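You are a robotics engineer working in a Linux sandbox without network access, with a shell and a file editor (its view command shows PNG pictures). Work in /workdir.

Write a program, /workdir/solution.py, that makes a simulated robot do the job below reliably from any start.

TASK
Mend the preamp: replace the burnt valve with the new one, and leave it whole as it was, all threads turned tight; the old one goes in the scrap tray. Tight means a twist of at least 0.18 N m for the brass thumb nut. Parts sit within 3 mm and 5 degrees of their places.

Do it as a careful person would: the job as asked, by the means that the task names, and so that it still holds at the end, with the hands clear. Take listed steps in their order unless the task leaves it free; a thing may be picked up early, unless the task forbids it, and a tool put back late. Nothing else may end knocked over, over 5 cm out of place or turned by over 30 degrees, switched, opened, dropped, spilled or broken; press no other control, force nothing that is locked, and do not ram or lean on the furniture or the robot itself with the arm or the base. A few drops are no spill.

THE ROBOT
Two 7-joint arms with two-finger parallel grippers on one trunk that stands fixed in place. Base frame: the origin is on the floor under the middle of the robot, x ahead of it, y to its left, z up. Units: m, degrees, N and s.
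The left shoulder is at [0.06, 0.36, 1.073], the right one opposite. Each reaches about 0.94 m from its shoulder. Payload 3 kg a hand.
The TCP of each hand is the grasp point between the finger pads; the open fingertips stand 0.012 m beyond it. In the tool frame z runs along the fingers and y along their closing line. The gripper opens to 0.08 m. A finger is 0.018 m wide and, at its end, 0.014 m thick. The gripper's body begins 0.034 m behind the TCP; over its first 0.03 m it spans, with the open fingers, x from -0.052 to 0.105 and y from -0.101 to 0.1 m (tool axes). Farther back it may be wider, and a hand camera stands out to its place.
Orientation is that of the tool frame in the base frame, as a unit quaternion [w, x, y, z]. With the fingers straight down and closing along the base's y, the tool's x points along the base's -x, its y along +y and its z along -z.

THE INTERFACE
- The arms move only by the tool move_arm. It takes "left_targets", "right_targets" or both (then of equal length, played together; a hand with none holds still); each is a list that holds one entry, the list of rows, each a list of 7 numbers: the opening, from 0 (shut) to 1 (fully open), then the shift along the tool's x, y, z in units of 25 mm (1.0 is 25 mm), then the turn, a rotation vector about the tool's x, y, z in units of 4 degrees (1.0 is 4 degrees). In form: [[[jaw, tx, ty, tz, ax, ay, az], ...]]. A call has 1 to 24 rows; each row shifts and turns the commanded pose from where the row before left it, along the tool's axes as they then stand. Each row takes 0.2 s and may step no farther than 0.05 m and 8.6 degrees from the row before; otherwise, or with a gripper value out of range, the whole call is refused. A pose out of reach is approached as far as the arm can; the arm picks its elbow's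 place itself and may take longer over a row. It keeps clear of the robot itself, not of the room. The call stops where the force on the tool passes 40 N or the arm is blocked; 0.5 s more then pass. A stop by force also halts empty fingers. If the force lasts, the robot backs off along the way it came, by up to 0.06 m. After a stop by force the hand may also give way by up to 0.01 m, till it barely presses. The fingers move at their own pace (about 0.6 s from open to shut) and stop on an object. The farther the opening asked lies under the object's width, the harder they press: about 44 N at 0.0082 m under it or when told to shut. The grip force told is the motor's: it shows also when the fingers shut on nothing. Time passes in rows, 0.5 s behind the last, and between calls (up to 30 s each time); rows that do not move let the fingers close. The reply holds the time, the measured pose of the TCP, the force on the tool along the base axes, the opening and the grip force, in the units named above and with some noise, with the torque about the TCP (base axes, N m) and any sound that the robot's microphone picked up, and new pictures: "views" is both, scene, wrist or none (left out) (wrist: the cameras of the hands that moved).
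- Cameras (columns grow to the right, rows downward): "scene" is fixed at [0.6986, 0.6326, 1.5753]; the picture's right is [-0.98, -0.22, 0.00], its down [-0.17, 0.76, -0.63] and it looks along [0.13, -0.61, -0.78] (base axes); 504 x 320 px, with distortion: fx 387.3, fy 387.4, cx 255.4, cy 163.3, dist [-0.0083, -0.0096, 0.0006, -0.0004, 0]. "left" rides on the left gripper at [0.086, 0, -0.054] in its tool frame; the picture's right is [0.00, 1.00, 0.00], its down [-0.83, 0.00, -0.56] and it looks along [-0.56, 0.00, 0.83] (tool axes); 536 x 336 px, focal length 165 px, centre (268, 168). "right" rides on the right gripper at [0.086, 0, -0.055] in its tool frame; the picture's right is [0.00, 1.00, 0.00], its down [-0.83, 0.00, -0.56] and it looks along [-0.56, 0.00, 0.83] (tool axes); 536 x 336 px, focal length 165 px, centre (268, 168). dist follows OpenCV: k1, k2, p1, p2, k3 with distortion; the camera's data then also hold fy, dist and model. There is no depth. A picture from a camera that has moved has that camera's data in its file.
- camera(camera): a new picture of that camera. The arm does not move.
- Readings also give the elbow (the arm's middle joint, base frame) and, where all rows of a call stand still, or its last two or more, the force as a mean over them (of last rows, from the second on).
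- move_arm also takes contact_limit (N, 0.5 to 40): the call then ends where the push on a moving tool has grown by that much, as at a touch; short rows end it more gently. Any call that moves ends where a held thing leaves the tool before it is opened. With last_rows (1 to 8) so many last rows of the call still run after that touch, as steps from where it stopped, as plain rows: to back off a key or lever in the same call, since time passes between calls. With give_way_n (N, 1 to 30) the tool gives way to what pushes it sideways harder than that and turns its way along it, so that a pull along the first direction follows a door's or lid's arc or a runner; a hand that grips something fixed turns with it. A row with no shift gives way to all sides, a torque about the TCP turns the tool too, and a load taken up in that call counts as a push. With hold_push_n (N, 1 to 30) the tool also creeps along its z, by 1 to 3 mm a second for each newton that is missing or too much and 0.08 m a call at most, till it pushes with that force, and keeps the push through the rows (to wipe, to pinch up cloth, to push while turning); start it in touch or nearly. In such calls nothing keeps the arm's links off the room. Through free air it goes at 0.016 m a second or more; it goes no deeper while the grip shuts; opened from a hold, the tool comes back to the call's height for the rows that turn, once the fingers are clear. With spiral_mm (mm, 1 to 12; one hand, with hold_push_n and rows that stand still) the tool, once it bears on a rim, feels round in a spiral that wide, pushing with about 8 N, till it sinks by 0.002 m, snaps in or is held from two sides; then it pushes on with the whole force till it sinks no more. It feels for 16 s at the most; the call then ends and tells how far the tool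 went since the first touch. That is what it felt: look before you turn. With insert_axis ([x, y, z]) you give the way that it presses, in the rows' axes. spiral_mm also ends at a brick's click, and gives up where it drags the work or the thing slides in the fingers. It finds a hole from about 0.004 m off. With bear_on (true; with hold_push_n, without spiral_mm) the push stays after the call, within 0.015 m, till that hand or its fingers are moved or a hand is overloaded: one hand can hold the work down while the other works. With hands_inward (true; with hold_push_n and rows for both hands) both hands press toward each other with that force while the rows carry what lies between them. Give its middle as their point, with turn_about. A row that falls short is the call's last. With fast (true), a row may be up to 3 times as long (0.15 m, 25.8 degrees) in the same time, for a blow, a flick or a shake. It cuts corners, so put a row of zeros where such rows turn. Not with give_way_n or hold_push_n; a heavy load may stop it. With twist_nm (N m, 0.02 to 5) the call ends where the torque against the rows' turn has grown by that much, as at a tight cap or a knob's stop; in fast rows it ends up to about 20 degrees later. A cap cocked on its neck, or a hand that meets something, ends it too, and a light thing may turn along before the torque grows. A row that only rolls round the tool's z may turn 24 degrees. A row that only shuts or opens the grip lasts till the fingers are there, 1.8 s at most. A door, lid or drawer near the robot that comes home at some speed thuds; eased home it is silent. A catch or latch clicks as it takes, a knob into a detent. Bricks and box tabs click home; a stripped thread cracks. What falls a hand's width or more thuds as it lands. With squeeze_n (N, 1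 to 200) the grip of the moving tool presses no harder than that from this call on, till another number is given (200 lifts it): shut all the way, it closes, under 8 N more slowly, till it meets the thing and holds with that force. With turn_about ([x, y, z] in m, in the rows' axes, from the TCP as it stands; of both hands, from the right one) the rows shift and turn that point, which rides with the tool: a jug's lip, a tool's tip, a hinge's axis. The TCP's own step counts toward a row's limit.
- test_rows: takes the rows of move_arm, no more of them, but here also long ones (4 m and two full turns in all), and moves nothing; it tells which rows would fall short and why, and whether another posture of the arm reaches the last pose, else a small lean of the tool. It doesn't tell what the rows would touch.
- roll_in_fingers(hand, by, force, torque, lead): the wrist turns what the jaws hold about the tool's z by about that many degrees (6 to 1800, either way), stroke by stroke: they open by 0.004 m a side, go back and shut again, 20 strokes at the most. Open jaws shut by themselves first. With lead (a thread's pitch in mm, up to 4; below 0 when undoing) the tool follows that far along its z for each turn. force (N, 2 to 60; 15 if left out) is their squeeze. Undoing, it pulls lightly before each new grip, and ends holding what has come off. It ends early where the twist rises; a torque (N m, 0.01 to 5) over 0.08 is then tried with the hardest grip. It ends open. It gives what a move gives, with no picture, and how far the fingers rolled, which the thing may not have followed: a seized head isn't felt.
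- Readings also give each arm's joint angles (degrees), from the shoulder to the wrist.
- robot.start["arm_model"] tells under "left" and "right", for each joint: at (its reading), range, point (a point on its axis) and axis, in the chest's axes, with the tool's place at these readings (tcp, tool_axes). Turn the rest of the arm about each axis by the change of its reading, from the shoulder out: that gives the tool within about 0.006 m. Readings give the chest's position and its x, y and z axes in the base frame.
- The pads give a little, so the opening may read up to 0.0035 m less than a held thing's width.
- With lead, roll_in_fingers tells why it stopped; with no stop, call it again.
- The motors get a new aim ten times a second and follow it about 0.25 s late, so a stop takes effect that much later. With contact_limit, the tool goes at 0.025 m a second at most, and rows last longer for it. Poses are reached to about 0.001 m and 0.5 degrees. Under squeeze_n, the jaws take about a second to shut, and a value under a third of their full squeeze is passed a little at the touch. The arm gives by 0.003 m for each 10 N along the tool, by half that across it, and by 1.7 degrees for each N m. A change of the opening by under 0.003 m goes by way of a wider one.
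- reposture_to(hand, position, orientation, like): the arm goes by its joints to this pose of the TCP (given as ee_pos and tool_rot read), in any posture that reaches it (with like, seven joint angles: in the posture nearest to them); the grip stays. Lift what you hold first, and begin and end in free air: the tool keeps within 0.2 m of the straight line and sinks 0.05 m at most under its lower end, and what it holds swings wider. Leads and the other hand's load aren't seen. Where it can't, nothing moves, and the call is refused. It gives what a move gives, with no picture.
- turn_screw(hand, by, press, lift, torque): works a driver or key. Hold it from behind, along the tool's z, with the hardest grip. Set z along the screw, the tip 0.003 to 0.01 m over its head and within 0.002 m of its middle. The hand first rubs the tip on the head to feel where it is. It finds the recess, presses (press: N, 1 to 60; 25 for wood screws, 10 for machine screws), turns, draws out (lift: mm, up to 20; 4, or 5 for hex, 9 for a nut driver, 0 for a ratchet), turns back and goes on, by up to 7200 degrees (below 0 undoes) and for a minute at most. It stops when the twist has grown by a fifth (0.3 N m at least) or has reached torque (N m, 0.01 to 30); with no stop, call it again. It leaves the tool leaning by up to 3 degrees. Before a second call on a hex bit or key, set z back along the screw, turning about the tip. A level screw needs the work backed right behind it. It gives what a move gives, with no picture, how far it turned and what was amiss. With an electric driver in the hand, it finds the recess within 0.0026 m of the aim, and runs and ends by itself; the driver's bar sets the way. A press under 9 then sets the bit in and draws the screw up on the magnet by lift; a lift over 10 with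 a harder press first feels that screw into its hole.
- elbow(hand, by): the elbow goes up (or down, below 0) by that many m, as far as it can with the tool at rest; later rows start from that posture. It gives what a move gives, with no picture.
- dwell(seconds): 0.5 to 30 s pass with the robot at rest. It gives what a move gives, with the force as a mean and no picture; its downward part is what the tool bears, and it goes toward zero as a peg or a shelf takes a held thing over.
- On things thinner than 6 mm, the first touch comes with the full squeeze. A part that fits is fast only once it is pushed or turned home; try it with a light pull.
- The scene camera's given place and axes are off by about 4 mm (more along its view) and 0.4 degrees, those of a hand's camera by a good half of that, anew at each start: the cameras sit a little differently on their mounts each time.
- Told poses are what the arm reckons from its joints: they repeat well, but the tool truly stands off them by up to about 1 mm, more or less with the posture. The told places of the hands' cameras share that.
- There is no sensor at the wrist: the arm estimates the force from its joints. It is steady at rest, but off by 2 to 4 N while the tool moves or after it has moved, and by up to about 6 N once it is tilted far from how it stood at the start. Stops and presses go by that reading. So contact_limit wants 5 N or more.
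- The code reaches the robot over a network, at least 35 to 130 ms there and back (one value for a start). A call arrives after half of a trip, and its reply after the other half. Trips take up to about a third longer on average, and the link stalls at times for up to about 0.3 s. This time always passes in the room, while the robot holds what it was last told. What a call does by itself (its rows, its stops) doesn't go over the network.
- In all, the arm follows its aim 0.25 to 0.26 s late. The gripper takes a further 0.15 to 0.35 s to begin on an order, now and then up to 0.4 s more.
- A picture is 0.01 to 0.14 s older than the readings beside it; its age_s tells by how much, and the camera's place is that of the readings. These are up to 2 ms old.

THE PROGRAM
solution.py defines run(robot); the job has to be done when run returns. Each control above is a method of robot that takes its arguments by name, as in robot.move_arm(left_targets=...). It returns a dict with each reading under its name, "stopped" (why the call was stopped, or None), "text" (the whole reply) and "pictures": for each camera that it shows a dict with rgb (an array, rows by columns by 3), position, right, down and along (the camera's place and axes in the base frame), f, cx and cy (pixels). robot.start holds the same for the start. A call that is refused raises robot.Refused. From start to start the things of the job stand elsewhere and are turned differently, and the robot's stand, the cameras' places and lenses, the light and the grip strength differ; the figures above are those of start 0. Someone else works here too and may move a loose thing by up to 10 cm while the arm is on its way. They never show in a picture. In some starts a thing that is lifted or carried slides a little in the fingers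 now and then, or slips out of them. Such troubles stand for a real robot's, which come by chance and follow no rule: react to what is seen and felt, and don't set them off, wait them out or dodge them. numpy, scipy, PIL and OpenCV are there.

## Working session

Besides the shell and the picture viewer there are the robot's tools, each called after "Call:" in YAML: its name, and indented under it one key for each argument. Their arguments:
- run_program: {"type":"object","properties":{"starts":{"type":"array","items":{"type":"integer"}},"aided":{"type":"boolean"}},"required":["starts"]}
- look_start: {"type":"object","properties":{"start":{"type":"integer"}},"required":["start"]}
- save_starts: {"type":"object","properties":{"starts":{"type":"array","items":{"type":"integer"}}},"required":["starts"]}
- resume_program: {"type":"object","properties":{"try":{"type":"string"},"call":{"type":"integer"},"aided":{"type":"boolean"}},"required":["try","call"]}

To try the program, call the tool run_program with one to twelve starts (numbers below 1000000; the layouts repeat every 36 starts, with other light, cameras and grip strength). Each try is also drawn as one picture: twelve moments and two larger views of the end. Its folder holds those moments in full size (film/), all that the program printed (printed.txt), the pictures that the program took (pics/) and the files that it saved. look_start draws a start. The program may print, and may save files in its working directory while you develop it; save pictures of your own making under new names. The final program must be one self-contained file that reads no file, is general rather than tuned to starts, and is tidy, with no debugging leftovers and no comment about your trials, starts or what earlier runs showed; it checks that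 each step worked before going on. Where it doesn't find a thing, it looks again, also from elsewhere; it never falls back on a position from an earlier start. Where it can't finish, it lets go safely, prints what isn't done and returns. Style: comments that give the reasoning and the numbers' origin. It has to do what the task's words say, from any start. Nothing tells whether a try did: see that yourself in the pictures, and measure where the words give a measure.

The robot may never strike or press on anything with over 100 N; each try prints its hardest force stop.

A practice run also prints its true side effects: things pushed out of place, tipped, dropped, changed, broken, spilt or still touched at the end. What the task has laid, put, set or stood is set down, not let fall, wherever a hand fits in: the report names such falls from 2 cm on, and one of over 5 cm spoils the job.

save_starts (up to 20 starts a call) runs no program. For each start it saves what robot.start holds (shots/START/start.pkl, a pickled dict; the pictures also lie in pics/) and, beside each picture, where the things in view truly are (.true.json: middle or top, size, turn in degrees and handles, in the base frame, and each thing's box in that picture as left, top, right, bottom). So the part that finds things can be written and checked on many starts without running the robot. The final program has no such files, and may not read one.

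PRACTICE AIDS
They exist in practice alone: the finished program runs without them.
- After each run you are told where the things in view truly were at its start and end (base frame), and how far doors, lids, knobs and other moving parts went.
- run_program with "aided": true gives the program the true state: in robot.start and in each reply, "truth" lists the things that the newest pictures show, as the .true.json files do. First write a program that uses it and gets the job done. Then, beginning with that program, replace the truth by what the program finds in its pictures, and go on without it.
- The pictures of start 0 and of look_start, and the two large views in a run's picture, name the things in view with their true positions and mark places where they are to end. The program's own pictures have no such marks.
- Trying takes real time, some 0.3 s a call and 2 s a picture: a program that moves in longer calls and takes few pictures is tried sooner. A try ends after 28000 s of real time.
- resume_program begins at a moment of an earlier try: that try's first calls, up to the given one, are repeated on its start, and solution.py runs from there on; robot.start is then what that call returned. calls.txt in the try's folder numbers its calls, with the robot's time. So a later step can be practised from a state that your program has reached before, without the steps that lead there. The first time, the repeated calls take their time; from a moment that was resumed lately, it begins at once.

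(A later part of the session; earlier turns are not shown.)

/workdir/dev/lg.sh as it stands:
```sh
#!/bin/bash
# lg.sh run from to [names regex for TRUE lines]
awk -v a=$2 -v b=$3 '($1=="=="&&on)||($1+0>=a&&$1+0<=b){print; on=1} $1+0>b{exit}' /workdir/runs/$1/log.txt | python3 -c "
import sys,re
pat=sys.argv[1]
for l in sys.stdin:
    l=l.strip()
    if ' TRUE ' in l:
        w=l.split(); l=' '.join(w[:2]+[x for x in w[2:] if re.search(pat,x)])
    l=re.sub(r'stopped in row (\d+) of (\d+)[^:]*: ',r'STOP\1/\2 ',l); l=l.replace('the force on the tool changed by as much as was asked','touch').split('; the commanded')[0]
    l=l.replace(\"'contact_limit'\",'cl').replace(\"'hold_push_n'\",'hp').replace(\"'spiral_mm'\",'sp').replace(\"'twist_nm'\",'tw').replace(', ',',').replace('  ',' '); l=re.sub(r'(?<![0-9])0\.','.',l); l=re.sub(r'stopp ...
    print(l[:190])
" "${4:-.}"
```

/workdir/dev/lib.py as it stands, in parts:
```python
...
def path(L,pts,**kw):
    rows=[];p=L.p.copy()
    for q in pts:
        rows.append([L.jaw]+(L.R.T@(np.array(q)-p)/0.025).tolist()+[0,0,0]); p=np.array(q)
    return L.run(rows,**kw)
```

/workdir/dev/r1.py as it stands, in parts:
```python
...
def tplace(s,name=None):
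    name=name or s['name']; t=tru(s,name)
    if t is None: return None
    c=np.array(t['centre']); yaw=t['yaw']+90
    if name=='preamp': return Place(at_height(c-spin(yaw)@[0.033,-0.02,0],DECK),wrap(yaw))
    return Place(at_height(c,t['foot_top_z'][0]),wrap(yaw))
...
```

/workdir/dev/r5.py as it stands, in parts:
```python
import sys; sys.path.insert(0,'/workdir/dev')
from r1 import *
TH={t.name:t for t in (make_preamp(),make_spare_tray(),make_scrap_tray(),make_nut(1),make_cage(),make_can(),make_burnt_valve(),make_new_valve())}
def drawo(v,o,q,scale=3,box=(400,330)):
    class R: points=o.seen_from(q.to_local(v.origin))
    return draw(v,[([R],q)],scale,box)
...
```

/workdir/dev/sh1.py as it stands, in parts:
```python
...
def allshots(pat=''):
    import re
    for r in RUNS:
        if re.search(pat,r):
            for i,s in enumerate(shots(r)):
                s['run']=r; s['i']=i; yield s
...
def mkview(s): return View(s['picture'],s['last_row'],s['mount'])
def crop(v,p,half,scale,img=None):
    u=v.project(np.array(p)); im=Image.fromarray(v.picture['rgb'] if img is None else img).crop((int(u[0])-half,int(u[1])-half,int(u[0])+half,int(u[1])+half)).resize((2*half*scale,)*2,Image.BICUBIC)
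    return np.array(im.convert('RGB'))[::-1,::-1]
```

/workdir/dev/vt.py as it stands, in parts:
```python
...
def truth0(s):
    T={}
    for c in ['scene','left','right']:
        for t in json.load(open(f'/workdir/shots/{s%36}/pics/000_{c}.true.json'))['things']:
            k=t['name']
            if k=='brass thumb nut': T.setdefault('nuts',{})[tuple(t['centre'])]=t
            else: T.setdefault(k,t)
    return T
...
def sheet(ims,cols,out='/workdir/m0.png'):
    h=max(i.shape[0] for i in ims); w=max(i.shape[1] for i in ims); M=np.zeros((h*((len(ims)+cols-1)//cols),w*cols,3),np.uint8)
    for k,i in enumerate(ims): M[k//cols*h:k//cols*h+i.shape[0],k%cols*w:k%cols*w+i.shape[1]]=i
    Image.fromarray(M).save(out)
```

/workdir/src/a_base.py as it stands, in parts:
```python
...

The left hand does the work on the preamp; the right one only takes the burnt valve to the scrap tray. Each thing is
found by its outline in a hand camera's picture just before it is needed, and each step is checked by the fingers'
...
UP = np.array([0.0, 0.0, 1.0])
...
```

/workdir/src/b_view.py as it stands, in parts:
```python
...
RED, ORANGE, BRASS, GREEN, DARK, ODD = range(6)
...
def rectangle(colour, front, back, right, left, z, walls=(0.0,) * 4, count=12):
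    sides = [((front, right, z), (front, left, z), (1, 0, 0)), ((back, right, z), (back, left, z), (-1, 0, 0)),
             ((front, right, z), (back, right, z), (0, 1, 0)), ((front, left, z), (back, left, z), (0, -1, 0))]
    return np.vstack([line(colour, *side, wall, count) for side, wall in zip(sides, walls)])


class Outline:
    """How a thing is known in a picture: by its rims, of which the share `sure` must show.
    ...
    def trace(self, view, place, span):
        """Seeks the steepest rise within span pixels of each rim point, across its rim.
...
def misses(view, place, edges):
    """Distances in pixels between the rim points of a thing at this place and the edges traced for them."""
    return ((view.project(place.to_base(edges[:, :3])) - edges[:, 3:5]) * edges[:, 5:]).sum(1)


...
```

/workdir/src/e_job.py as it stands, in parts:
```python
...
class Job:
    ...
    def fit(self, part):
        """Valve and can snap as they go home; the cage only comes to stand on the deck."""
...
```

```bash
cd /workdir; for s in 69 43 44 39; do echo $s; awk '/== screw on the left/{on=1} on' runs/029_start$s/log.txt | grep -v "TRUE\|SEE" | python3 -c "
import sys,re
o=[]
for l in sys.stdin:
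    if l.startswith('=='): o.append('\n'+l.strip()); continue
    m=re.match(r'\s+(\d+) t\d+ l n(\d+) (\{.*\})? ?\[(.*?)\] y(\S+) g(\S+)/(\d+) F\[(.*?)\] Tz(\S+) (.*)',l)
    if not m: continue
    n=int(m[2]); F=[float(x) for x in m[8].split(',')]
    o.append((f'[{m[1]}:n{n} F{F[0]:.0f},{F[1]:.0f},{F[2]:.0f}]' if n>9 else '')+f'{float(m[6])*1000:.1f}'+('*' if m[10].strip() else ''))
print(' '.join(o))"; done
```

```text
69

== screw on the left nut 207 581.9 79.8 49.8 49.8 49.8 49.8 23.6 23.6 23.6 23.6 [219:n10 F0,2,0]23.6 23.6 23.6 [222:n10 F1,1,-1]23.6* 23.6 23.6 [225:n10 F1,-0,-1]23.6 23.5 [227:n17 F1,1,-1]23.5 [229:n10 F-1,1,0]23.5 23.5 23.5 [232:n10 F1,0,1]23.5* 23.5* 23.5 [235:n10 F-1,-0,-2]23.5 23.5 [237:n17 F1,0,0]23.5 [239:n10 F0,0,0]23.5 23.5 23.5 [242:n10 F2,0,-0]23.5* 23.5* 23.5 [245:n10 F1,0,2]23.5* 23.5 23.5 [248:n21 F-5,2,5]23.5 [249:n21 F-6,-1,2]23.5 [250:n21 F-8,0,4]23.5 [251:n21 F-7,0,4]23.4 [252:n21 F-9,1,5]23.5 [253:n21 F-9,-0,2]23.5 [254:n21 F-10,-2,5]23.5 [255:n21 F-7,-1,1]23.5 [256:n21 F-8,-2,2]23.4 [257:n21 F-12,1,5]23.4 [258:n21 F-9,-1,4]23.4 [259:n21 F-11,1,4]23.4 [260:n21 F-7,-0,5]23.5 [261:n21 F-9,-1,3]23.5 [262:n21 F-9,0,2]23.5 [263:n14 F-10,0,3]23.4 23.4 23.4 23.4 23.4 23.4 24.5 23.6 23.1 23.1 23.4 24.2 24.4 24.9 23.6 23.2 23.8 35.7 
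== screw on the right nut 280 825.0 35.7 [282:n14 F0,-1,-0]49.7 49.7 49.7 49.7 25.2 25.2 25.2 25.2 [292:n14 F1,1,0]25.2 25.2 25.2 [295:n10 F1,-2,1]25.1* 25.1 25.1 [298:n10 F0,0,-0]25.1* 25.1 25.1 [301:n21 F-1,0,-0]24.3 [302:n21 F-3,-0,0]23.5 [303:n21 F-1,1,-0]25.0 [304:n21 F-0,0,0]25.0 [305:n21 F-3,0,1]24.4 [306:n21 F-4,0,2]23.5 [307:n21 F-1,0,1]25.0 [308:n21 F-2,-1,1]25.0 [309:n21 F-2,-0,-0]24.4 [310:n21 F-6,1,2]23.5 [311:n21 F-4,2,0]24.8 [312:n21 F-2,0,0]24.8 [313:n21 F-5,-1,1]23.2 [314:n21 F-3,2,0]24.8 [315:n21 F-3,-0,1]24.8 [316:n14 F-4,1,1]24.0 23.2 23.2 23.2 23.2 24.3 24.3 24.3 24.3 24.8 24.8 24.8 24.8 24.5 24.5 24.5 24.5 23.2 23.2 23.2 23.2 24.2 24.2 24.2 24.2 24.8 24.8 24.8 24.8 24.8 24.8 24.8 24.8 23.6 23.3 23.3 23.3 24.0 24.0 24.0 24.0 24.8 24.8 24.8 24.8 24.6 24.6 24.6 24.6 23.2 23.2 23.2 23.2 24.1 24.1 24.1 24.0 24.8 24.8 24.8 24.8 24.5 24.5 24.5 23.6 23.6 23.6 24.2 24.8 24.3 23.2 23.9 24.8 35.7 
== clear the hands 389 1106.5 
== recover 35.7 [391:n13 F-0,-1,-0]35.7
43

== screw on the left nut 204 548.5 79.9 50.0 50.0 50.0 50.0 23.7 23.7 23.7 23.7 [216:n10 F0,-1,0]23.7 23.7 23.7 [219:n10 F-1,0,1]23.7* 23.7 23.7 [222:n10 F-0,0,-0]23.7 23.7 [224:n17 F-0,0,-0]23.7 23.7 [227:n10 F0,-0,0]23.7 23.7 23.7 [230:n10 F-1,1,-1]23.7* 23.7* 23.7 [233:n10 F-6,-1,-0]23.7* 23.7 23.7 [236:n21 F-0,-1,1]31.4* 
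== recover 41.4 41.4 [239:n13 F-2,-1,0]36.3 36.3 [242:n13 F1,1,0]36.3 36.3 36.3 25.2 25.2 [247:n21 F-5,-3,-1]25.2 [248:n21 F-8,-1,3]25.2 [249:n21 F-6,-0,2]25.2 [250:n21 F-9,-0,4]25.2 [251:n21 F-3,0,-0]24.8 [252:n21 F-5,1,2]24.8 [253:n21 F-5,2,1]24.8 [254:n21 F-3,-1,3]24.4 [255:n21 F-4,2,1]23.3 [256:n21 F-6,1,2]23.3 [257:n21 F-6,0,1]22.9 [258:n21 F-6,-1,3]22.9 [259:n21 F-7,1,2]22.9 [260:n21 F-6,-1,2]22.9 [261:n21 F-8,-2,2]23.7 [262:n14 F-6,0,1]23.7 23.7 24.8 24.1 23.7 23.7 24.8 24.1 23.3 23.7 24.8 24.1 23.3 36.3 
== screw on the right nut 275 785.1 36.3 [277:n15 F-0,-1,0]50.3 50.3 50.3 50.3 23.3 23.3 23.3 23.3 [287:n14 F1,0,-0]23.3 23.3 23.3 [290:n10 F-1,2,-0]23.3* 23.3* 23.3 [293:n10 F0,1,-0]23.3* 23.3 23.3 [296:n21 F-0,-2,0]23.3 [297:n21 F1,-3,-0]23.3 [298:n21 F3,-3,-1]23.3 [299:n21 F-1,1,0]23.3 [300:n21 F-2,0,2]23.3 [301:n21 F-0,-2,-1]23.3 [302:n21 F1,-1,-0]23.3 [303:n21 F-2,-3,0]23.3 [304:n21 F-2,0,1]22.9 [305:n21 F2,-2,0]22.9 [306:n21 F1,-4,-0]22.9 [307:n21 F-1,-2,-0]22.9 [308:n21 F-3,-2,-0]22.9 [309:n21 F-2,-2,-0]22.9 [310:n21 F-3,-1,-0]22.9 [311:n14 F-2,-1,-0]22.9 22.9 22.9 22.9 23.3 24.1 24.8 24.1 22.9 24.1 24.8 24.1 22.9 23.7 24.8 24.1 22.9 36.3 
== clear the hands 328 985.2 
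== recover 36.3 [330:n13 F-1,-0,-1]36.3
44

== screw on the left nut 192 513.1 79.7 49.9 49.9 49.9 49.9 23.6 23.6 23.6 23.4 [204:n10 F-1,2,4]23.4 23.4 23.4 [207:n10 F-2,2,2]23.4* 23.4 23.4 [210:n10 F-3,1,0]23.4* 23.4 23.4 [213:n21 F-8,-1,4]23.6 [214:n21 F-4,1,2]23.6 [215:n21 F-7,2,2]23.4 [216:n21 F-6,1,4]23.4 [217:n21 F-6,-2,4]23.4 [218:n21 F-7,1,3]23.4 [219:n21 F-6,0,3]23.4 [220:n21 F-6,3,4]23.4 [221:n21 F-5,1,3]23.4 [222:n21 F-3,1,3]23.4 [223:n21 F-4,3,4]23.4 [224:n21 F-4,0,2]23.4 [225:n21 F-7,5,3]23.0 [226:n21 F-4,3,4]23.2 [227:n21 F-8,-0,3]23.0 [228:n14 F-3,0,2]23.0 23.0 23.0 23.2 24.1 24.1 24.8 23.6 23.9 23.9 24.8 23.6 23.9 35.8 
== screw on the right nut 241 702.1 35.8 [243:n19 F-0,1,3]49.9 49.9 49.9 49.9 23.4 23.4 23.4 23.4 [253:n17 F-1,0,3]23.4 23.4 23.4 [256:n10 F-1,0,2]23.4* 23.4* 23.0 [259:n16 F-2,-0,1]23.0 23.0 [262:n16 F0,0,2]23.0 23.0 23.0 [265:n10 F0,-1,4]23.0* 23.0* 0.0* 
== recover [269:n15 F0,0,-0]0.0 50.2 [273:n16 F-1,1,2]50.2 [274:n15 F-0,0,2]50.2 23.4 23.4 23.4 [278:n16 F-2,1,3]23.4 23.4 [281:n17 F-1,2,1]23.4 23.4 23.4 [284:n10 F-2,-0,2]23.4* 23.4 23.4 [287:n10 F1,1,4]23.4* 23.4 23.4 [290:n21 F-1,-0,1]23.4 [291:n21 F-2,-1,3]23.4 [292:n21 F-3,0,1]23.4 [293:n21 F-1,4,2]23.4 [294:n21 F-4,-1,3]23.4 [295:n21 F-7,2,3]23.4 [296:n21 F-5,2,3]23.4 [297:n21 F-3,3,3]23.4 [298:n21 F-6,1,2]23.4 [299:n21 F-4,3,2]23.4 [300:n21 F-4,1,4]23.4 [301:n21 F-8,0,3]23.2 [302:n21 F-5,3,3]23.2 [303:n21 F-4,1,4]23.0 [304:n21 F-5,0,0]23.0 [305:n14 F-7,2,4]23.0 23.0 23.0 23.2 24.1 24.1 24.8 23.6 24.1 24.1 24.8 23.6 23.9 36.0 
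== clear the hands 318 945.1 
== recover 36.0 [320:n12 F-1,1,1]36.0
39

== screw on the left nut 193 525.8 79.7 49.9 49.9 49.9 49.9 23.7 23.7 23.7 23.7 [205:n10 F-3,-2,-2]23.7 23.7 23.7 [208:n10 F-2,-2,-2]23.7* 23.7 23.7 [211:n10 F-2,-1,-2]23.7 23.7 [213:n17 F-2,-2,-2]23.7 [215:n10 F-4,-4,0]23.7 23.7 23.7 [218:n10 F-2,-3,0]23.7* 23.7* 23.7 [221:n10 F3,-3,-1]23.7* 23.7 23.7 [224:n21 F3,-3,-2]23.4 [225:n21 F-1,-2,-0]23.4 [226:n21 F-4,-3,0]23.4 [227:n21 F-2,-5,-0]23.4 [228:n21 F-1,-4,-1]23.4 [229:n21 F-4,-2,-2]23.4 [230:n21 F-2,-0,-1]23.4 [231:n21 F-1,-2,-2]23.4 [232:n21 F-2,-2,-1]23.4 [233:n21 F-1,-1,0]23.4 [234:n21 F-1,-2,0]23.4 [235:n21 F-0,-3,1]23.4 [236:n21 F0,-4,0]23.4 [237:n21 F-2,-2,0]23.4 [238:n21 F1,-1,-1]23.4 [239:n14 F-3,-0,0]23.4 23.0 23.0 23.0 23.0 23.4 24.0 25.0 23.7 23.7 24.0 25.0 23.7 23.7 24.0 25.0 23.7 35.5 
== screw on the right nut 256 733.7 35.5 [258:n20 F0,-3,-1]49.6 49.6 49.6 49.6 23.4 23.4 23.4 23.4 [268:n17 F-2,-2,-1]23.4 23.4 23.4 [271:n10 F-2,-0,-3]23.4* 23.4 23.4 [274:n10 F-4,-1,0]23.4* 23.4 23.4 [277:n21 F-5,1,-1]23.4 [278:n21 F-6,-1,0]23.4 [279:n21 F-5,0,1]23.4 [280:n21 F-6,-0,1]23.4 [281:n21 F-9,-1,-1]23.4 [282:n21 F-9,0,-1]23.4 [283:n21 F-4,-2,-2]23.4 [284:n21 F-5,0,2]23.4 [285:n21 F-5,1,-1]23.4 [286:n21 F-4,-1,1]23.4 [287:n21 F-6,-1,-1]23.0 [288:n21 F-6,-1,0]23.0 [289:n21 F-9,-0,1]23.0 [290:n21 F-5,1,-1]23.0 [291:n21 F-9,0,-0]23.0 [292:n14 F-7,1,-1]23.0 23.0 23.0 23.0 24.0 24.0 25.0 23.7 23.7 24.0 25.0 23.7 23.7 35.8 
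== clear the hands 305 923.2 
== recover 35.8 [307:n12 F-2,-3,-1]35.8
```

```bash
cd /workdir; dev/lg.sh 029_start43 205 246 'nut|preamp' | cut -c1-170; echo; dev/lg.sh 029_start43 276 295 'nut|preamp' | cut -c1-170
```

```text
205 t550 l n2 [.7615 .1065 .8746] y14.4 g.0799/0 F[.2,-.1,.3] Tz-.08
206 t552 l n7 [.6189 .2748 .8742] y.3 g.05/0 F[-.2,-.3,-.6] Tz-.12
207 t553 l n2 [.619 .2737 .8047] y.3 g.05/0 F[.7,-.4,1.0] Tz-.2
208 TRUE preamp[.798,.095,.777]y-76.0t0 thumbnut[.62,.275,.728]y22.0t0 thumbnut[.621,.375,.728]y-68.0t0
208 SEE brass thumb nut (array([.6221,.2744,.72 ]),.0,np.float64(1.0)) err[ 2.1 -.6] dy.0 cpu.0
209 t554 l n2 [.6207 .2734 .765 ] y.3 g.05/0 F[-1.1,-.8,-.1] Tz-.07
210 t556 l n6 {cl: 8} [.621 .2736 .7346] y.3 g.05/0 F[-1.2,-.2,-1.6] Tz.03
211 t557 l n1 [.6209 .2736 .7345] y.3 g.0237/42 F[-.1,-.3,-1.3] Tz-.06
212 t559 l n7 {cl: 30} [.6204 .273 .7551] y.3 g.0237/42 F[-1.2,-.9,-2.1] Tz-.2
213 t560 l n4 [.6204 .274 .8754] y.3 g.0237/42 F[.1,-1.4,-1.1] Tz-.16
214 t562 l n7 [.7612 .1058 .8755] y14.6 g.0237/42 F[-.3,-.1,-2.3] Tz-.03
215 TRUE preamp[.798,.095,.777]y-76.0t0 thumbnut[.761,.106,.869]y37.0t0 thumbnut[.621,.375,.728]y-68.0t0
215 SEE preamp (array([.7618,.1058,.776 ]),14.1,np.float64(.96)) err[ .7 -.6] dy.1 cpu.0
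216 t565 l n10 [.7454 .1692 .8762] y-52.8 g.0237/42 F[.4,-1.2,.2] Tz-.05
217 t566 l n1 [.7456 .1696 .8564] y-53.2 g.0237/42 F[-.9,-.1,-1.2] Tz-.08
218 t568 l n9 {cl: 8} [.7457 .1694 .8122] y-53.2 g.0237/42 F[-.4,.3,-.3] Tz.01
219 t570 l n10 {cl: 5} [.7453 .1694 .8032] y-53.2 g.0237/42 F[-.9,.2,1.0] Tz-.05 STOP7 touch
220 t571 l n2 {hp: 5} [.7452 .1694 .803 ] y-53.2 g.0237/42 F[-2.9,1.5,4.6] Tz-.04
221 t574 l n8 [.7442 .1694 .8011] y-98.3 g.0237/42 F[-6.2,.4,1.3] Tz-.03
222 t576 l n10 {cl: 6} [.7453 .1699 .8108] y-98.3 g.0237/42 F[-.4,.5,-.1] Tz-.2
223 t577 l n2 [.7446 .1694 .8772] y-98.3 g.0237/43 F[-.7,-.6,-1.6] Tz-.11
224 t581 l n17 [.7615 .1056 .8773] y14.0 g.0237/42 F[-.4,.1,-.4] Tz.0
225 t582 l n1 [.7617 .106 .877 ] y14.1 g.0237/42 F[-1.2,.5,-.6] Tz.01
226 TRUE preamp[.798,.095,.777]y-76.0t0 thumbnut[.761,.106,.871]y37.0t1 thumbnut[.621,.375,.728]y-68.0t0
226 SEE preamp (array([.7617,.1062,.776 ]),14.0,np.float64(.96)) err[ .6 -.2] dy.0 cpu.0
227 t585 l n10 [.7452 .1693 .877 ] y-53.1 g.0237/42 F[.1,-.2,.0] Tz-.17
228 t586 l n1 [.7456 .1706 .8575] y-53.0 g.0237/42 F[-1.1,-.5,-1.0] Tz.0
229 t588 l n9 {cl: 8} [.7458 .1704 .8133] y-53.1 g.0237/42 F[.3,.3,-.7] Tz.09
230 t591 l n10 {cl: 5} [.746 .1701 .8034] y-53.1 g.0237/42 F[-1.0,.6,-1.0] Tz.0 STOP8 touch
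231 t597 l n2 {hp: 5,sp: 4.5} [.7445 .1695 .7999] y-53.5 g.0237/42 F[.1,-.3,1.2] Tz.03 STOP2 it sank and bears again,or is held from two sides
232 t599 l n8 [.7435 .1691 .8  ] y-98.0 g.0237/42 F[-5.6,1.6,.8] Tz.11
233 t601 l n10 {cl: 6} [.7435 .1691 .8  ] y-98.0 g.0237/42 F[-6.0,-.6,-.3] Tz.12 STOP5 touch
234 t601 l n1 [.7435 .1691 .8  ] y-98.2 g.0237/42 F[-5.0,-1.4,.2] Tz.29
235 t602 l n1 [.7435 .1691 .8  ] y-98.2 g.0237/42 F[-4.8,-1.3,-.3] Tz.25
236 t609 l n21 [.7447 .1702 .8006] y-74.5 g.0314/0 F[-.4,-.7,1.3] Tz-.1 STOP17 the force on the tool passed its limit at 40 N (the readings are from after the
== recover
237 t610 l n1 [.7448 .1697 .801 ] y-74.6 g.0414/0 F[-1.0,-.3,.4] Tz-.12
238 t611 l n3 [.7445 .169 .8775] y-74.6 g.0414/0 F[-.5,.5,-.6] Tz-.02
239 t614 l n13 [.7614 .1054 .8776] y14.3 g.0363/0 F[-2.3,-1.1,.2] Tz-.31
240 t615 l n1 [.7615 .1056 .8776] y13.9 g.0363/0 F[-1.8,-.1,-1.9] Tz-.24
241 TRUE preamp[.798,.095,.777]y-76.0t0 thumbnut[.744,.17,.793]y-166.0t0 thumbnut[.621,.375,.728]y-68.0t0
241 SEE preamp (array([.7616,.1061,.776 ]),14.0,np.float64(.96)) err[ .5 -.3] dy-.0 cpu.0
242 t618 l n13 [.7461 .1698 .8788] y-76.2 g.0363/0 F[.8,.8,.4] Tz-.15
243 t620 l n2 [.7459 .1703 .8348] y-76.0 g.0363/0 F[-.4,-.6,.6] Tz-.09
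244 t622 l n7 {cl: 8} [.746 .169 .8028] y-76.0 g.0363/0 F[.0,1.5,1.5] Tz.03
245 t623 l n1 [.7443 .1694 .8023] y-76.0 g.0252/42 F[-3.2,.2,-1.4] Tz.01
246 t624 l n6 [.7439 .1693 .8022] y-98.4 g.0252/42 F[-7.5,.0,2.5] Tz-.03

276 t786 l n3 [.7459 .1695 .8769] y-98.8 g.0363/0 F[-.8,.5,-.5] Tz-.07
277 t790 l n15 [.6217 .3748 .8786] y.1 g.0503/0 F[-.5,-1.1,.2] Tz-.11
278 t791 l n2 [.621 .3756 .8088] y-.1 g.0503/0 F[-1.2,.6,1.7] Tz.0
279 TRUE preamp[.798,.096,.777]y-76.0t0 thumbnut[.744,.171,.787]y-72.0t0 thumbnut[.621,.375,.728]y-68.0t0
279 SEE brass thumb nut (array([.6232,.3744,.72 ]),.0,np.float64(1.0)) err[ 2.2 -.6] dy.0 cpu.0
280 t792 l n2 [.6237 .3744 .7686] y-.1 g.0503/0 F[.5,-.1,.8] Tz.06
281 t794 l n6 {cl: 8} [.6234 .3746 .7384] y-.1 g.0503/0 F[-1.3,-.8,1.2] Tz.13
282 t796 l n1 [.6233 .3746 .7383] y-.1 g.0233/43 F[-.9,-.5,1.1] Tz.08
283 t798 l n7 {cl: 30} [.6238 .3741 .7585] y-.1 g.0233/42 F[.2,.0,-.8] Tz-.2
284 t799 l n4 [.623 .3739 .8791] y-.1 g.0233/42 F[-.7,.6,-.2] Tz-.15
285 t802 l n9 [.7618 .1059 .8787] y13.7 g.0233/42 F[-.7,1.1,-.9] Tz-.13
286 TRUE preamp[.798,.096,.777]y-76.0t0 thumbnut[.744,.171,.787]y-72.0t0 thumbnut[.76,.105,.869]y-54.0t0
286 SEE preamp (array([.762 ,.1065,.776 ]),13.9,np.float64(.96)) err[ .9 -.9] dy-.1 cpu.0
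287 t805 l n14 [.7777 .0419 .8792] y109.5 g.0233/42 F[.9,.4,-.1] Tz-.09
288 t806 l n1 [.7781 .0423 .846 ] y109.6 g.0233/42 F[-.4,-.3,-.4] Tz-.04
289 t808 l n7 {cl: 8} [.7776 .0423 .8139] y110.1 g.0233/42 F[.6,.3,.3] Tz.05
290 t810 l n10 {cl: 5} [.7778 .0413 .8074] y110.1 g.0233/42 F[-.8,1.9,-.3] Tz.13 STOP7 touch
291 t821 l n2 {hp: 5,sp: 4.5} [.7756 .0449 .8033] y110.0 g.0233/42 F[-.2,1.2,2.0] Tz-.1 STOP2 it sank and bears again,or is held from two sides
292 t823 l n7 [.7766 .0448 .8032] y72.6 g.0233/42 F[-1.3,.0,1.4] Tz.51
293 t824 l n10 {cl: 6} [.7767 .0448 .8032] y72.6 g.0233/42 F[.2,1.4,-.1] Tz.22 STOP2 touch
294 t825 l n1 [.7767 .0448 .8032] y72.5 g.0233/42 F[2.3,-.3,-.6] Tz.47
295 t826 l n1 [.7766 .0448 .8032] y72.5 g.0233/42 F[2.3,-.1,-.5] Tz.48
```

```bash
cd /workdir; python dev/sum.py 029 s | cut -c1-1000; cd dev; cat > r6.py <<'E'
import sys; sys.path.insert(0,'/workdir/dev')
from r5 import *
ims=[]
for s in allshots('029_start43'):
    if s['name']=='scrap tray' and s['side']=='right':
        v=mkview(s); o=TH['scrap tray'].outline; s['prior']=s['prior'] or (s['tcp'],0); p=tplace(s,'scrap tray')
        sc,q=o.fit(v,p); print(s['run'],s['n'],sc,(q.point-p.point)*1000,s['tcp'])
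        ims.append(drawo(v,o,p,2,(520,330)))
        if len(ims)==1: ims.append(np.repeat((np.clip(v.maps[ORANGE],0,1)*255).astype(np.uint8)[::-1,::-1,None],3,2)[6:,8:-8])
sheet(ims[:4],2)
E
python r6.py
```

```text
029_start39
   pre:.85(0.3,-0.1) tra:.62(1.,1.3) tra:.92(1.3,-2.1) pre:.89(-0.2,0.3) pre:.94(0.1,-0.1) nut!:NONE pre:.95(-0.5,-0.8) nut!:NONE pre:.92(-0.6,-0.8) pre!:NONE nut!:NONE cag!:NONE pre:.93(-0.5,-0.6) nut!:NONE cag!:NONE pre:.97(-0.7,-0.9) val:.0(-1.8,-0.1) tra:.0(-0.6,-0.5) nut!:NONE can!:NONE tra:.79(0.1,0.) nut!:NONE can!:NONE tra:.82(0.2,-0.3) nut!:NONE cag!:NONE pre:.92(-0.5,-0.7) tra!:NONE can:.0(-0.,-0.5) nut!:NONE cag!:NONE pre:.94(-1.1,-1.4) pre!:NONE cag:.89(1.,0.2) tra!:NONE nut!:NONE pre:.74(-0.6,-0.5) nut:.0(-0.2,-0.) pre:.95(-1.,-0.7) pre:.96(-0.6,-0.9) nut:.0(0.1,-0.4) pre:.94(-0.2,-1.)
029_start40
   pre:.83(-1.6,-1.6) tra:.57(-1.5,1.5) tra:.0(0.7,-5.9) pre:.72(-2.4,0.6) pre:.96(-0.2,0.9) nut!:NONE pre:.96(-0.6,0.8) nut!:NONE pre:.95(0.2,1.1) pre!:NONE nut!:NONE cag!:NONE pre:.97(-0.3,1.3) nut!:NONE cag!:NONE pre:.99(0.2,1.2) val:.88(-1.2,1.2) tra:.92(0.2,0.8) tra:.92(0.3,0.9) nut!:NONE can!:NONE tra:.76(0.1,1.7) nut!:NONE can!:NONE tra:.76(-0.1,1.6) cag!:NONE pre:.94(0.,1.1) tra!:NONE can:.98(1.1,1.) nut!:NONE cag!:NONE pre:.97(-0.1,0.7) pre!:NONE cag:.96(0.2,1.1) nut!:NONE pre:.75(0.2,1.3) nut:.0(0.8,1.8) pre:.96(0.2,0.8) nut:.0(0.1,0.8) pre:.95(0.1,1.4)
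029_start41
   pre:.82(-0.7,-1.8) tra:.68(-1.4,1.5) tra:.0(-1.1,-5.6) pre:.63(-2.,-3.2) pre:.95(0.1,-0.3) nut!:NONE pre:.96(-0.5,-0.) nut!:NONE pre:.95(-0.1,0.4) pre!:NONE nut!:NONE cag!:NONE pre:.97(-0.1,-0.2) nut!:NONE cag!:NONE pre:.0(-0.2,-0.2) val:.95(0.5,-2.5) tra:.72(1.5,-3.1) nut!:NONE nut!:NONE can!:NONE tra:.76(-0.4,1.) nut!:NONE cag!:NONE pre:.94(-0.1,-0.3) tra!:NONE can:.98(0.7,0.5) nut!:NONE cag!:NONE pre:.95(0.,-0.) pre!:NONE cag:.87(1.,0.7) pre!:NONE cag:.81(0.5,0.8) nut!:NONE pre:.73(-0.3,-0.3) nut:.0(0.7,0.4) pre:.95(0.1,-0.3) pre:.96(0.2,-0.) nut:.97(0.6,0.8) pre:.94(-0.8,-0.3)
029_start42
   pre:.93(0.,-3.1) tra:.49(2.,0.8) tra:.0(0.4,-4.9) pre:.94(-0.8,-3.2) pre:.96(0.5,-1.5) pre:.96(0.2,-1.6) pre:.96(-0.3,-1.) pre!:NONE cag!:NONE pre:.96(-0.5,-1.3) cag!:NONE pre:.0(-0.1,-1.) val:.0(-4.1,-1.3) tra:.68(-2.8,-3.3) can!:NONE tra:.79(0.7,-0.5) can!:NONE tra:.78(0.3,-0.7) cag!:NONE pre:.97(-0.4,-1.2) tra!:NONE can:.98(0.5,-1.2) cag!:NONE pre:.97(-0.3,-1.1) pre!:NONE cag:.95(0.3,-1.5) pre:.74(-0.2,-1.2) nut:.94(-0.,-0.5) pre:.96(-0.1,-1.2) nut:.0(0.6,-1.5) pre:.95(-0.,-1.2)
029_start43
   pre:.68(1.8,-5.8) tra:.53(2.8,-4.9) tra:.0(-0.5,-3.4) tra!:NONE pre:.69(3.,-6.6) pre:.96(0.3,-0.3) pre:.96(0.3,-0.3) pre:.96(0.8,-0.9) pre:.97(0.6,-0.1) pre!:NONE cag!:NONE pre:.93(0.7,-0.4) cag!:NONE pre:.0(0.6,-0.2) val:.0(-0.5,-1.8) tra:.76(26.,7.9) tra:.68(-6.7,17.5) tra:.57(3.9,-2.8) tra:.65(6.1,-2.6) nut!:NONE nut!:NONE can!:NONE tra:.81(0.7,-1.4) nut!:NONE nut!:NONE can!:NONE tra:.72(0.9,-1.5) cag!:NONE pre:.93(0.7,-0.3) tra!:NONE can:.98(1.4,-0.8) cag!:NONE pre:.0(0.3,-0.8) pre!:NONE cag:.86(1.8,-1.1) pre:.74(0.6,-0.5) nut:.0(2.1,-0.6) pre:.96(0.7,-0.6) pre:.96(0.6,-0.2) pre:.96(0.5,-0.3) nut:.0(2.2,-0.6) pre:.96(0.9,-0.9)
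029_start44
   pre:.72(-1.2,-0.) tra:.53(-1.4,0.1) tra:.95(-1.8,0.1) pre:.68(-1.3,-2.4) pre:.95(-0.6,-1.4) nut!:NONE pre:.96(-0.8,-1.2) nut!:NONE pre:.94(-0.6,-1.6) pre!:NONE nut!:NONE cag!:NONE pre:.93(-1.2,-1.3) nut!:NONE cag!:NONE pre:.97(-1.4,-1.2) val:.0(0.9,2.3) tra:.0(1.8,2.2) can!:NONE tra:.74(-0.,-0.7) can!:NONE tra:.78(0.1,-0.8) nut!:NONE cag!:NONE pre:.85(-1.,-1.3) tra!:NONE can:.98(0.8,-0.4) nut!:NONE cag!:NONE pre:.94(-0.7,-1.7) pre!:NONE cag:.96(0.4,-0.9) tra!:NONE nut!:NONE pre:.74(-0.8,-1.1) nut:.0(0.7,-1.1) pre:.95(-0.9,-1.2) nut:.0(0.3,-0.9) pre:.96(-0.8,-1.6) pre:.93(-0.4,-1.) nut:.0(0.3,-1.1) pre:.95(-0.3,-1.2) pre:.95(-0.5,-1.3)
029_start69
   pre:.84(0.7,-1.5) tra:.67(-0.6,1.2) tra:.92(3.,-4.5) pre:.88(-0.2,-1.7) pre:.96(0.3,0.) pre:.96(0.1,-0.2) tra!:NONE pre:.94(0.8,-1.5) pre!:NONE cag!:NONE pre:.83(0.4,-0.3) cag!:NONE pre:.99(0.5,-1.1) val:.98(-2.9,-0.2) tra:.0(-2.6,-0.8) tra:.82(-2.4,-0.7) nut!:NONE can!:NONE tra:.79(0.1,-0.6) cag!:NONE pre:.81(0.5,-0.5) can:.0(1.1,0.1) pre:.96(0.6,-0.5) pre!:NONE cag:.84(0.4,-1.3) tra!:NONE pre:.74(0.8,-0.6) nut!:NONE nut:.0(0.8,0.1) pre:.95(0.2,-0.6) pre:.94(0.4,-0.5) pre:.96(0.5,-0.7) tra!:NONE nut:.0(0.,-0.3) pre:.95(0.2,-0.7)
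029_start86
   pre:.95(-0.7,-2.6) tra:.61(-0.6,-1.7) tra:.98(2.2,-6.9) tra!:NONE pre:.78(-1.1,-2.4) pre:.96(0.4,-0.7) pre:.96(0.2,-0.4)
029_start43 143 0.625 [ 0.5545 -0.0779  0.    ] [ 0.8236 -0.1893  0.805 ]
029_start43 145 0.65 [ 2.9439 -1.1814  0.    ] [ 0.8499 -0.1783  0.8057]
029_start43 147 0.5897435897435898 [ 1.1337 -0.536   0.    ] [ 0.8167 -0.1689  0.8057]
029_start43 149 0.675 [ 0.3294 -0.6525  0.    ] [ 0.8274 -0.1885  0.8053]
```

View /workdir/m0.png

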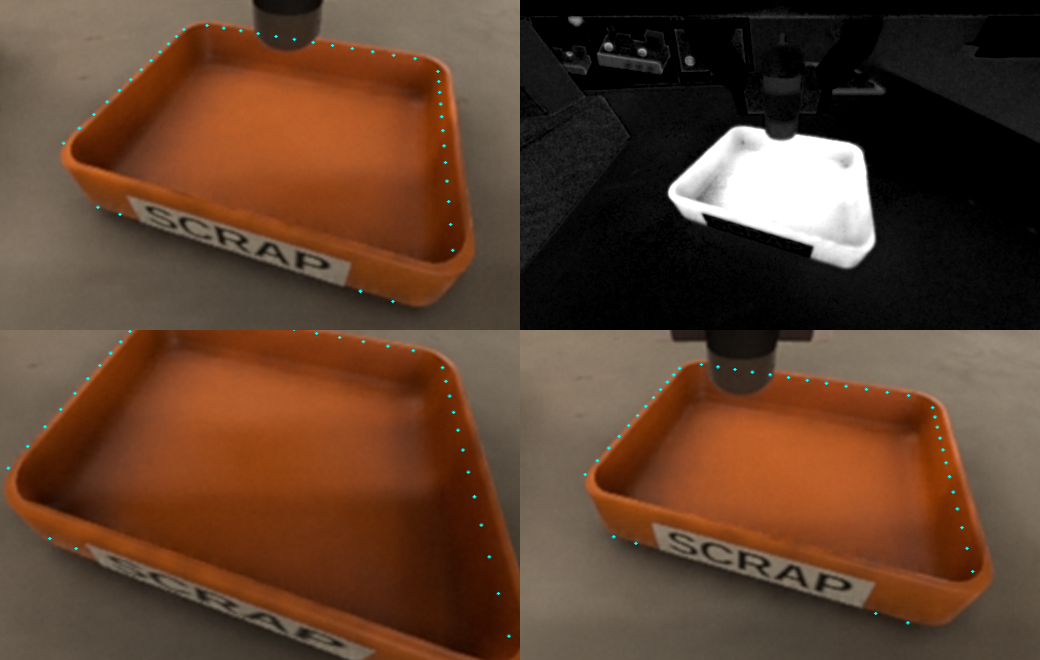

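```bash
cd /workdir/dev; cat > k3.py <<'E'
from vt import truth0
import collections
S=collections.defaultdict(collections.Counter)
for k in range(36):
    for n,t in truth0(k).items():
        if 'size' in t: S[t['name']][tuple(t['size'])]+=1
for n in S: print(n,dict(S[n]))
print(truth0(7))
E
python k3.py | cut -c1-1500; sed -n 1,26p vt.py
```

```text
preamp {(0.25, 0.15, 0.114): 36}
valve cage {(0.164, 0.052, 0.07): 36}
new valve {(0.022, 0.022, 0.05): 36}
valve shield can {(0.033, 0.033, 0.058): 36}
scrap tray {(0.124, 0.094): 36}
spare valve tray {(0.1, 0.1, 0.019): 17}
{'preamp': {'name': 'preamp', 'centre': [0.796, 0.095, 0.777], 'size': [0.25, 0.15, 0.114], 'yaw': -76.0, 'tilt': 0, 'foot_top_z': [0.72, 0.834], 'box': [185, 126, 271, 217]}, 'valve cage': {'name': 'valve cage', 'centre': [0.758, 0.106, 0.811], 'size': [0.164, 0.052, 0.07], 'yaw': -76.0, 'tilt': 0, 'foot_top_z': [0.776, 0.846], 'box': [195, 140, 230, 186]}, 'new valve': {'name': 'new valve', 'centre': [0.805, 0.331, 0.75], 'size': [0.022, 0.022, 0.05], 'yaw': -114.0, 'tilt': 0, 'foot_top_z': [0.725, 0.775], 'box': [205, 115, 212, 126]}, 'valve shield can': {'name': 'valve shield can', 'centre': [0.758, 0.106, 0.807], 'size': [0.033, 0.033, 0.058], 'yaw': -76.0, 'tilt': 0, 'foot_top_z': [0.778, 0.836], 'box': [207, 156, 217, 169]}, 'nuts': {(0.741, 0.17, 0.787): {'name': 'brass thumb nut', 'centre': [0.741, 0.17, 0.787], 'size': [0.026, 0.026, 0.016], 'yaw': -76.0, 'tilt': 0, 'foot_top_z': [0.779, 0.795], 'box': [426, 156, 443, 168]}, (0.774, 0.042, 0.787): {'name': 'brass thumb nut', 'centre': [0.774, 0.042, 0.787], 'size': [0.026, 0.026, 0.016], 'yaw': -76.0, 'tilt': 0, 'foot_top_z': [0.779, 0.795], 'box': [366, 168, 379, 179]}}, 'scrap tray': {'name': 'scrap tray', 'top': [0.824, -0.187, 0.724], 'size':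 [0.124, 0.094], 'yaw': -107.0}, 'preamp level knob': {'name': 'preamp level knob', 'centre': [0.737, -0.005, 0.747], 'handles': [[0.735, -0.006, 0.747]], 'moves': 'turns', 'axis': [0.97, 0.25, 0.0], 'pivot': [0.744, -0.003, 0.747], 'now': 83.0, 'shut_open': [0.0, 300.0], 'b
import sys,json,glob,time,pickle
sys.path.insert(0,'/workdir/dev')
from PIL import Image
import numpy as np
np.set_printoptions(suppress=True,linewidth=200,precision=4)
def loadpic(path):
    p=json.load(open(path.replace('.png','.json'))); p['rgb']=np.array(Image.open(path).convert('RGB')); return p
def truth0(s):
    T={}
    for c in ['scene','left','right']:
        for t in json.load(open(f'/workdir/shots/{s%36}/pics/000_{c}.true.json'))['things']:
            k=t['name']
            if k=='brass thumb nut': T.setdefault('nuts',{})[tuple(t['centre'])]=t
            else: T.setdefault(k,t)
    return T
def draw(view,items,scale=3,box=None):
    import cv2
    im=cv2.resize(view.picture['rgb'],None,fx=scale,fy=scale,interpolation=cv2.INTER_CUBIC)
    allp=[]
    for rims,place in items:
        for r in rims:
            for u in view.project(place.to_base(r.points)):
                allp.append(u); cv2.circle(im,(int((u[0]+.5)*scale*16-8),int((u[1]+.5)*scale*16-8)),16,(0,255,255),-1,cv2.LINE_AA,4)
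    if box:
        c=(np.array(allp).min(0)+np.array(allp).max(0))/2*scale; im=np.array(Image.fromarray(im).crop((int(c[0]-box[0]/2),int(c[1]-box[1]/2),int(c[0]+box[0]/2),int(c[1]+box[1]/2))))
    return im[::-1,::-1]
```

```bash
cd /workdir/dev; cat > r7.py <<'E'
import sys; sys.path.insert(0,'/workdir/dev')
from r5 import *
def mk(a,b,h,w,slack=2):
    edge=rectangle(ORANGE,-a,a,-b,b,h,(w,)*4)
    return Outline([edge[(edge[:,1]>-a+.001)|(abs(edge[:,2])>.04)]],.008,.6,range(-90,90,10),slack=slack)
D=[]
for s in allshots('02[69]'):
    if s['name']=='scrap tray':
        s['prior']=s['prior'] or (s['tcp'],0); D.append((s['side'],mkview(s),tplace(s,'scrap tray')))
print(len(D))
for a,b,h,w in [(.049,.064,.028,.025),(.05,.065,.028,.025),(.05,.066,.028,.025),(.051,.066,.028,.025),(.051,.067,.028,.022),(.052,.067,.028,.022),(.05,.065,.03,.027),(.051,.066,.028,.022),(.051,.066,.026,.02)]:
    o=mk(a,b,h,w); R=[(sd,*o.fit(v,p),p,v) for sd,v,p in D]
    for side in ('left','right'):
        sc=[r[1] for r in R if r[0]==side]; e=np.array([(r[2].point-r[3].point)[:2]*1000 for r in R if r[0]==side])
        m=[np.mean(misses(r[4],r[2],o.trace(r[4],r[2],10)[0])) for r in R if r[0]==side]
        print((a,b,h,w),side,'share',np.percentile(sc,[0,20,50]).round(2),'err',e.mean(0).round(1),e.std(0).round(1),'bias px',np.round(np.mean(m),2),end=' | ')
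    print()
E
python r7.py
```

```text
27
(0.049, 0.064, 0.028, 0.025) left share [0.88 0.92 0.95] err [ 0.6 -3.5] [1.5 2.2] bias px -0.5 | (0.049, 0.064, 0.028, 0.025) right share [0.59 0.68 0.82] err [ 0.4 -0.5] [2.  1.2] bias px 0.8 | 
(0.05, 0.065, 0.028, 0.025) left share [0.9  0.9  0.98] err [ 0.1 -3.4] [1.4 2.3] bias px -0.81 | (0.05, 0.065, 0.028, 0.025) right share [0.62 0.77 0.92] err [ 0.8 -1.2] [2. 2.] bias px -0.08 | 
(0.05, 0.066, 0.028, 0.025) left share [0.78 0.9  0.98] err [ 0.2 -3.2] [1.4 2.5] bias px -1.06 | (0.05, 0.066, 0.028, 0.025) right share [0.5  0.7  0.92] err [ 0.9 -0.7] [1.9 2. ] bias px -0.78 | 
(0.051, 0.066, 0.028, 0.025) left share [0.8  0.88 0.92] err [-0.6 -3.3] [1.4 2.6] bias px -1.12 | (0.051, 0.066, 0.028, 0.025) right share [0.5  0.62 0.92] err [ 0.7 -0.8] [2.4 2.1] bias px -1.04 | 
(0.051, 0.067, 0.028, 0.022) left share [0.72 0.9  0.95] err [-0.7 -2.3] [1.4 2.6] bias px -1.11 | (0.051, 0.067, 0.028, 0.022) right share [0.5  0.57 0.79] err [ 0.1 -0.7] [1.8 2.1] bias px -1.5 | 
(0.052, 0.067, 0.028, 0.022) left share [0.72 0.88 0.92] err [-1.4 -2.3] [1.3 2.7] bias px -1.21 | (0.052, 0.067, 0.028, 0.022) right share [0.5  0.57 0.74] err [-0.  -0.7] [2.6 2.2] bias px -1.68 | 
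(0.05, 0.065, 0.03, 0.027) left share [0.88 0.88 0.95] err [-1.3 -2. ] [1.5 2.5] bias px -1.18 | (0.05, 0.065, 0.03, 0.027) right share [0.38 0.57 0.89] err [-0.2 -0.6] [2.6 2.1] bias px -1.4 | 
(0.051, 0.066, 0.028, 0.022) left share [0.9  0.92 0.98] err [-0.8 -2.4] [1.4 2.3] bias px -0.89 | (0.051, 0.066, 0.028, 0.022) right share [0.5  0.68 0.92] err [ 0.2 -0.7] [1.8 2. ] bias px -0.92 | 
(0.051, 0.066, 0.026, 0.02) left share [0.9  0.92 0.98] err [ 0.5 -3.7] [1.4 2.2] bias px -0.52 | (0.051, 0.066, 0.026, 0.02) right share [0.54 0.65 0.91] err [ 1.1 -1.1] [1.8 2.1] bias px 0.37 | 
```

```bash
cd /workdir/dev; ls ../runs/029_start86/pics | tail -5; cat > r8.py <<'E'
import sys; sys.path.insert(0,'/workdir/dev')
from r5 import *
ims=[]
for s in allshots('029_start4[03]'):
    if s['name']=='brass thumb nut':
        v=mkview(s); p=tplace(s); ims.append(crop(v,p.point+.008*UP,28,6))
    if s['held']=='brass thumb nut' and len(ims)<3:
        v=mkview(s); ims.append(crop(v,s['tcp']-.008*UP,56,3))
sheet(ims[:3],3)
E
python r8.py
```

```text
072_left.png
130_scene.json
130_scene.png
134_scene.json
134_scene.png
```

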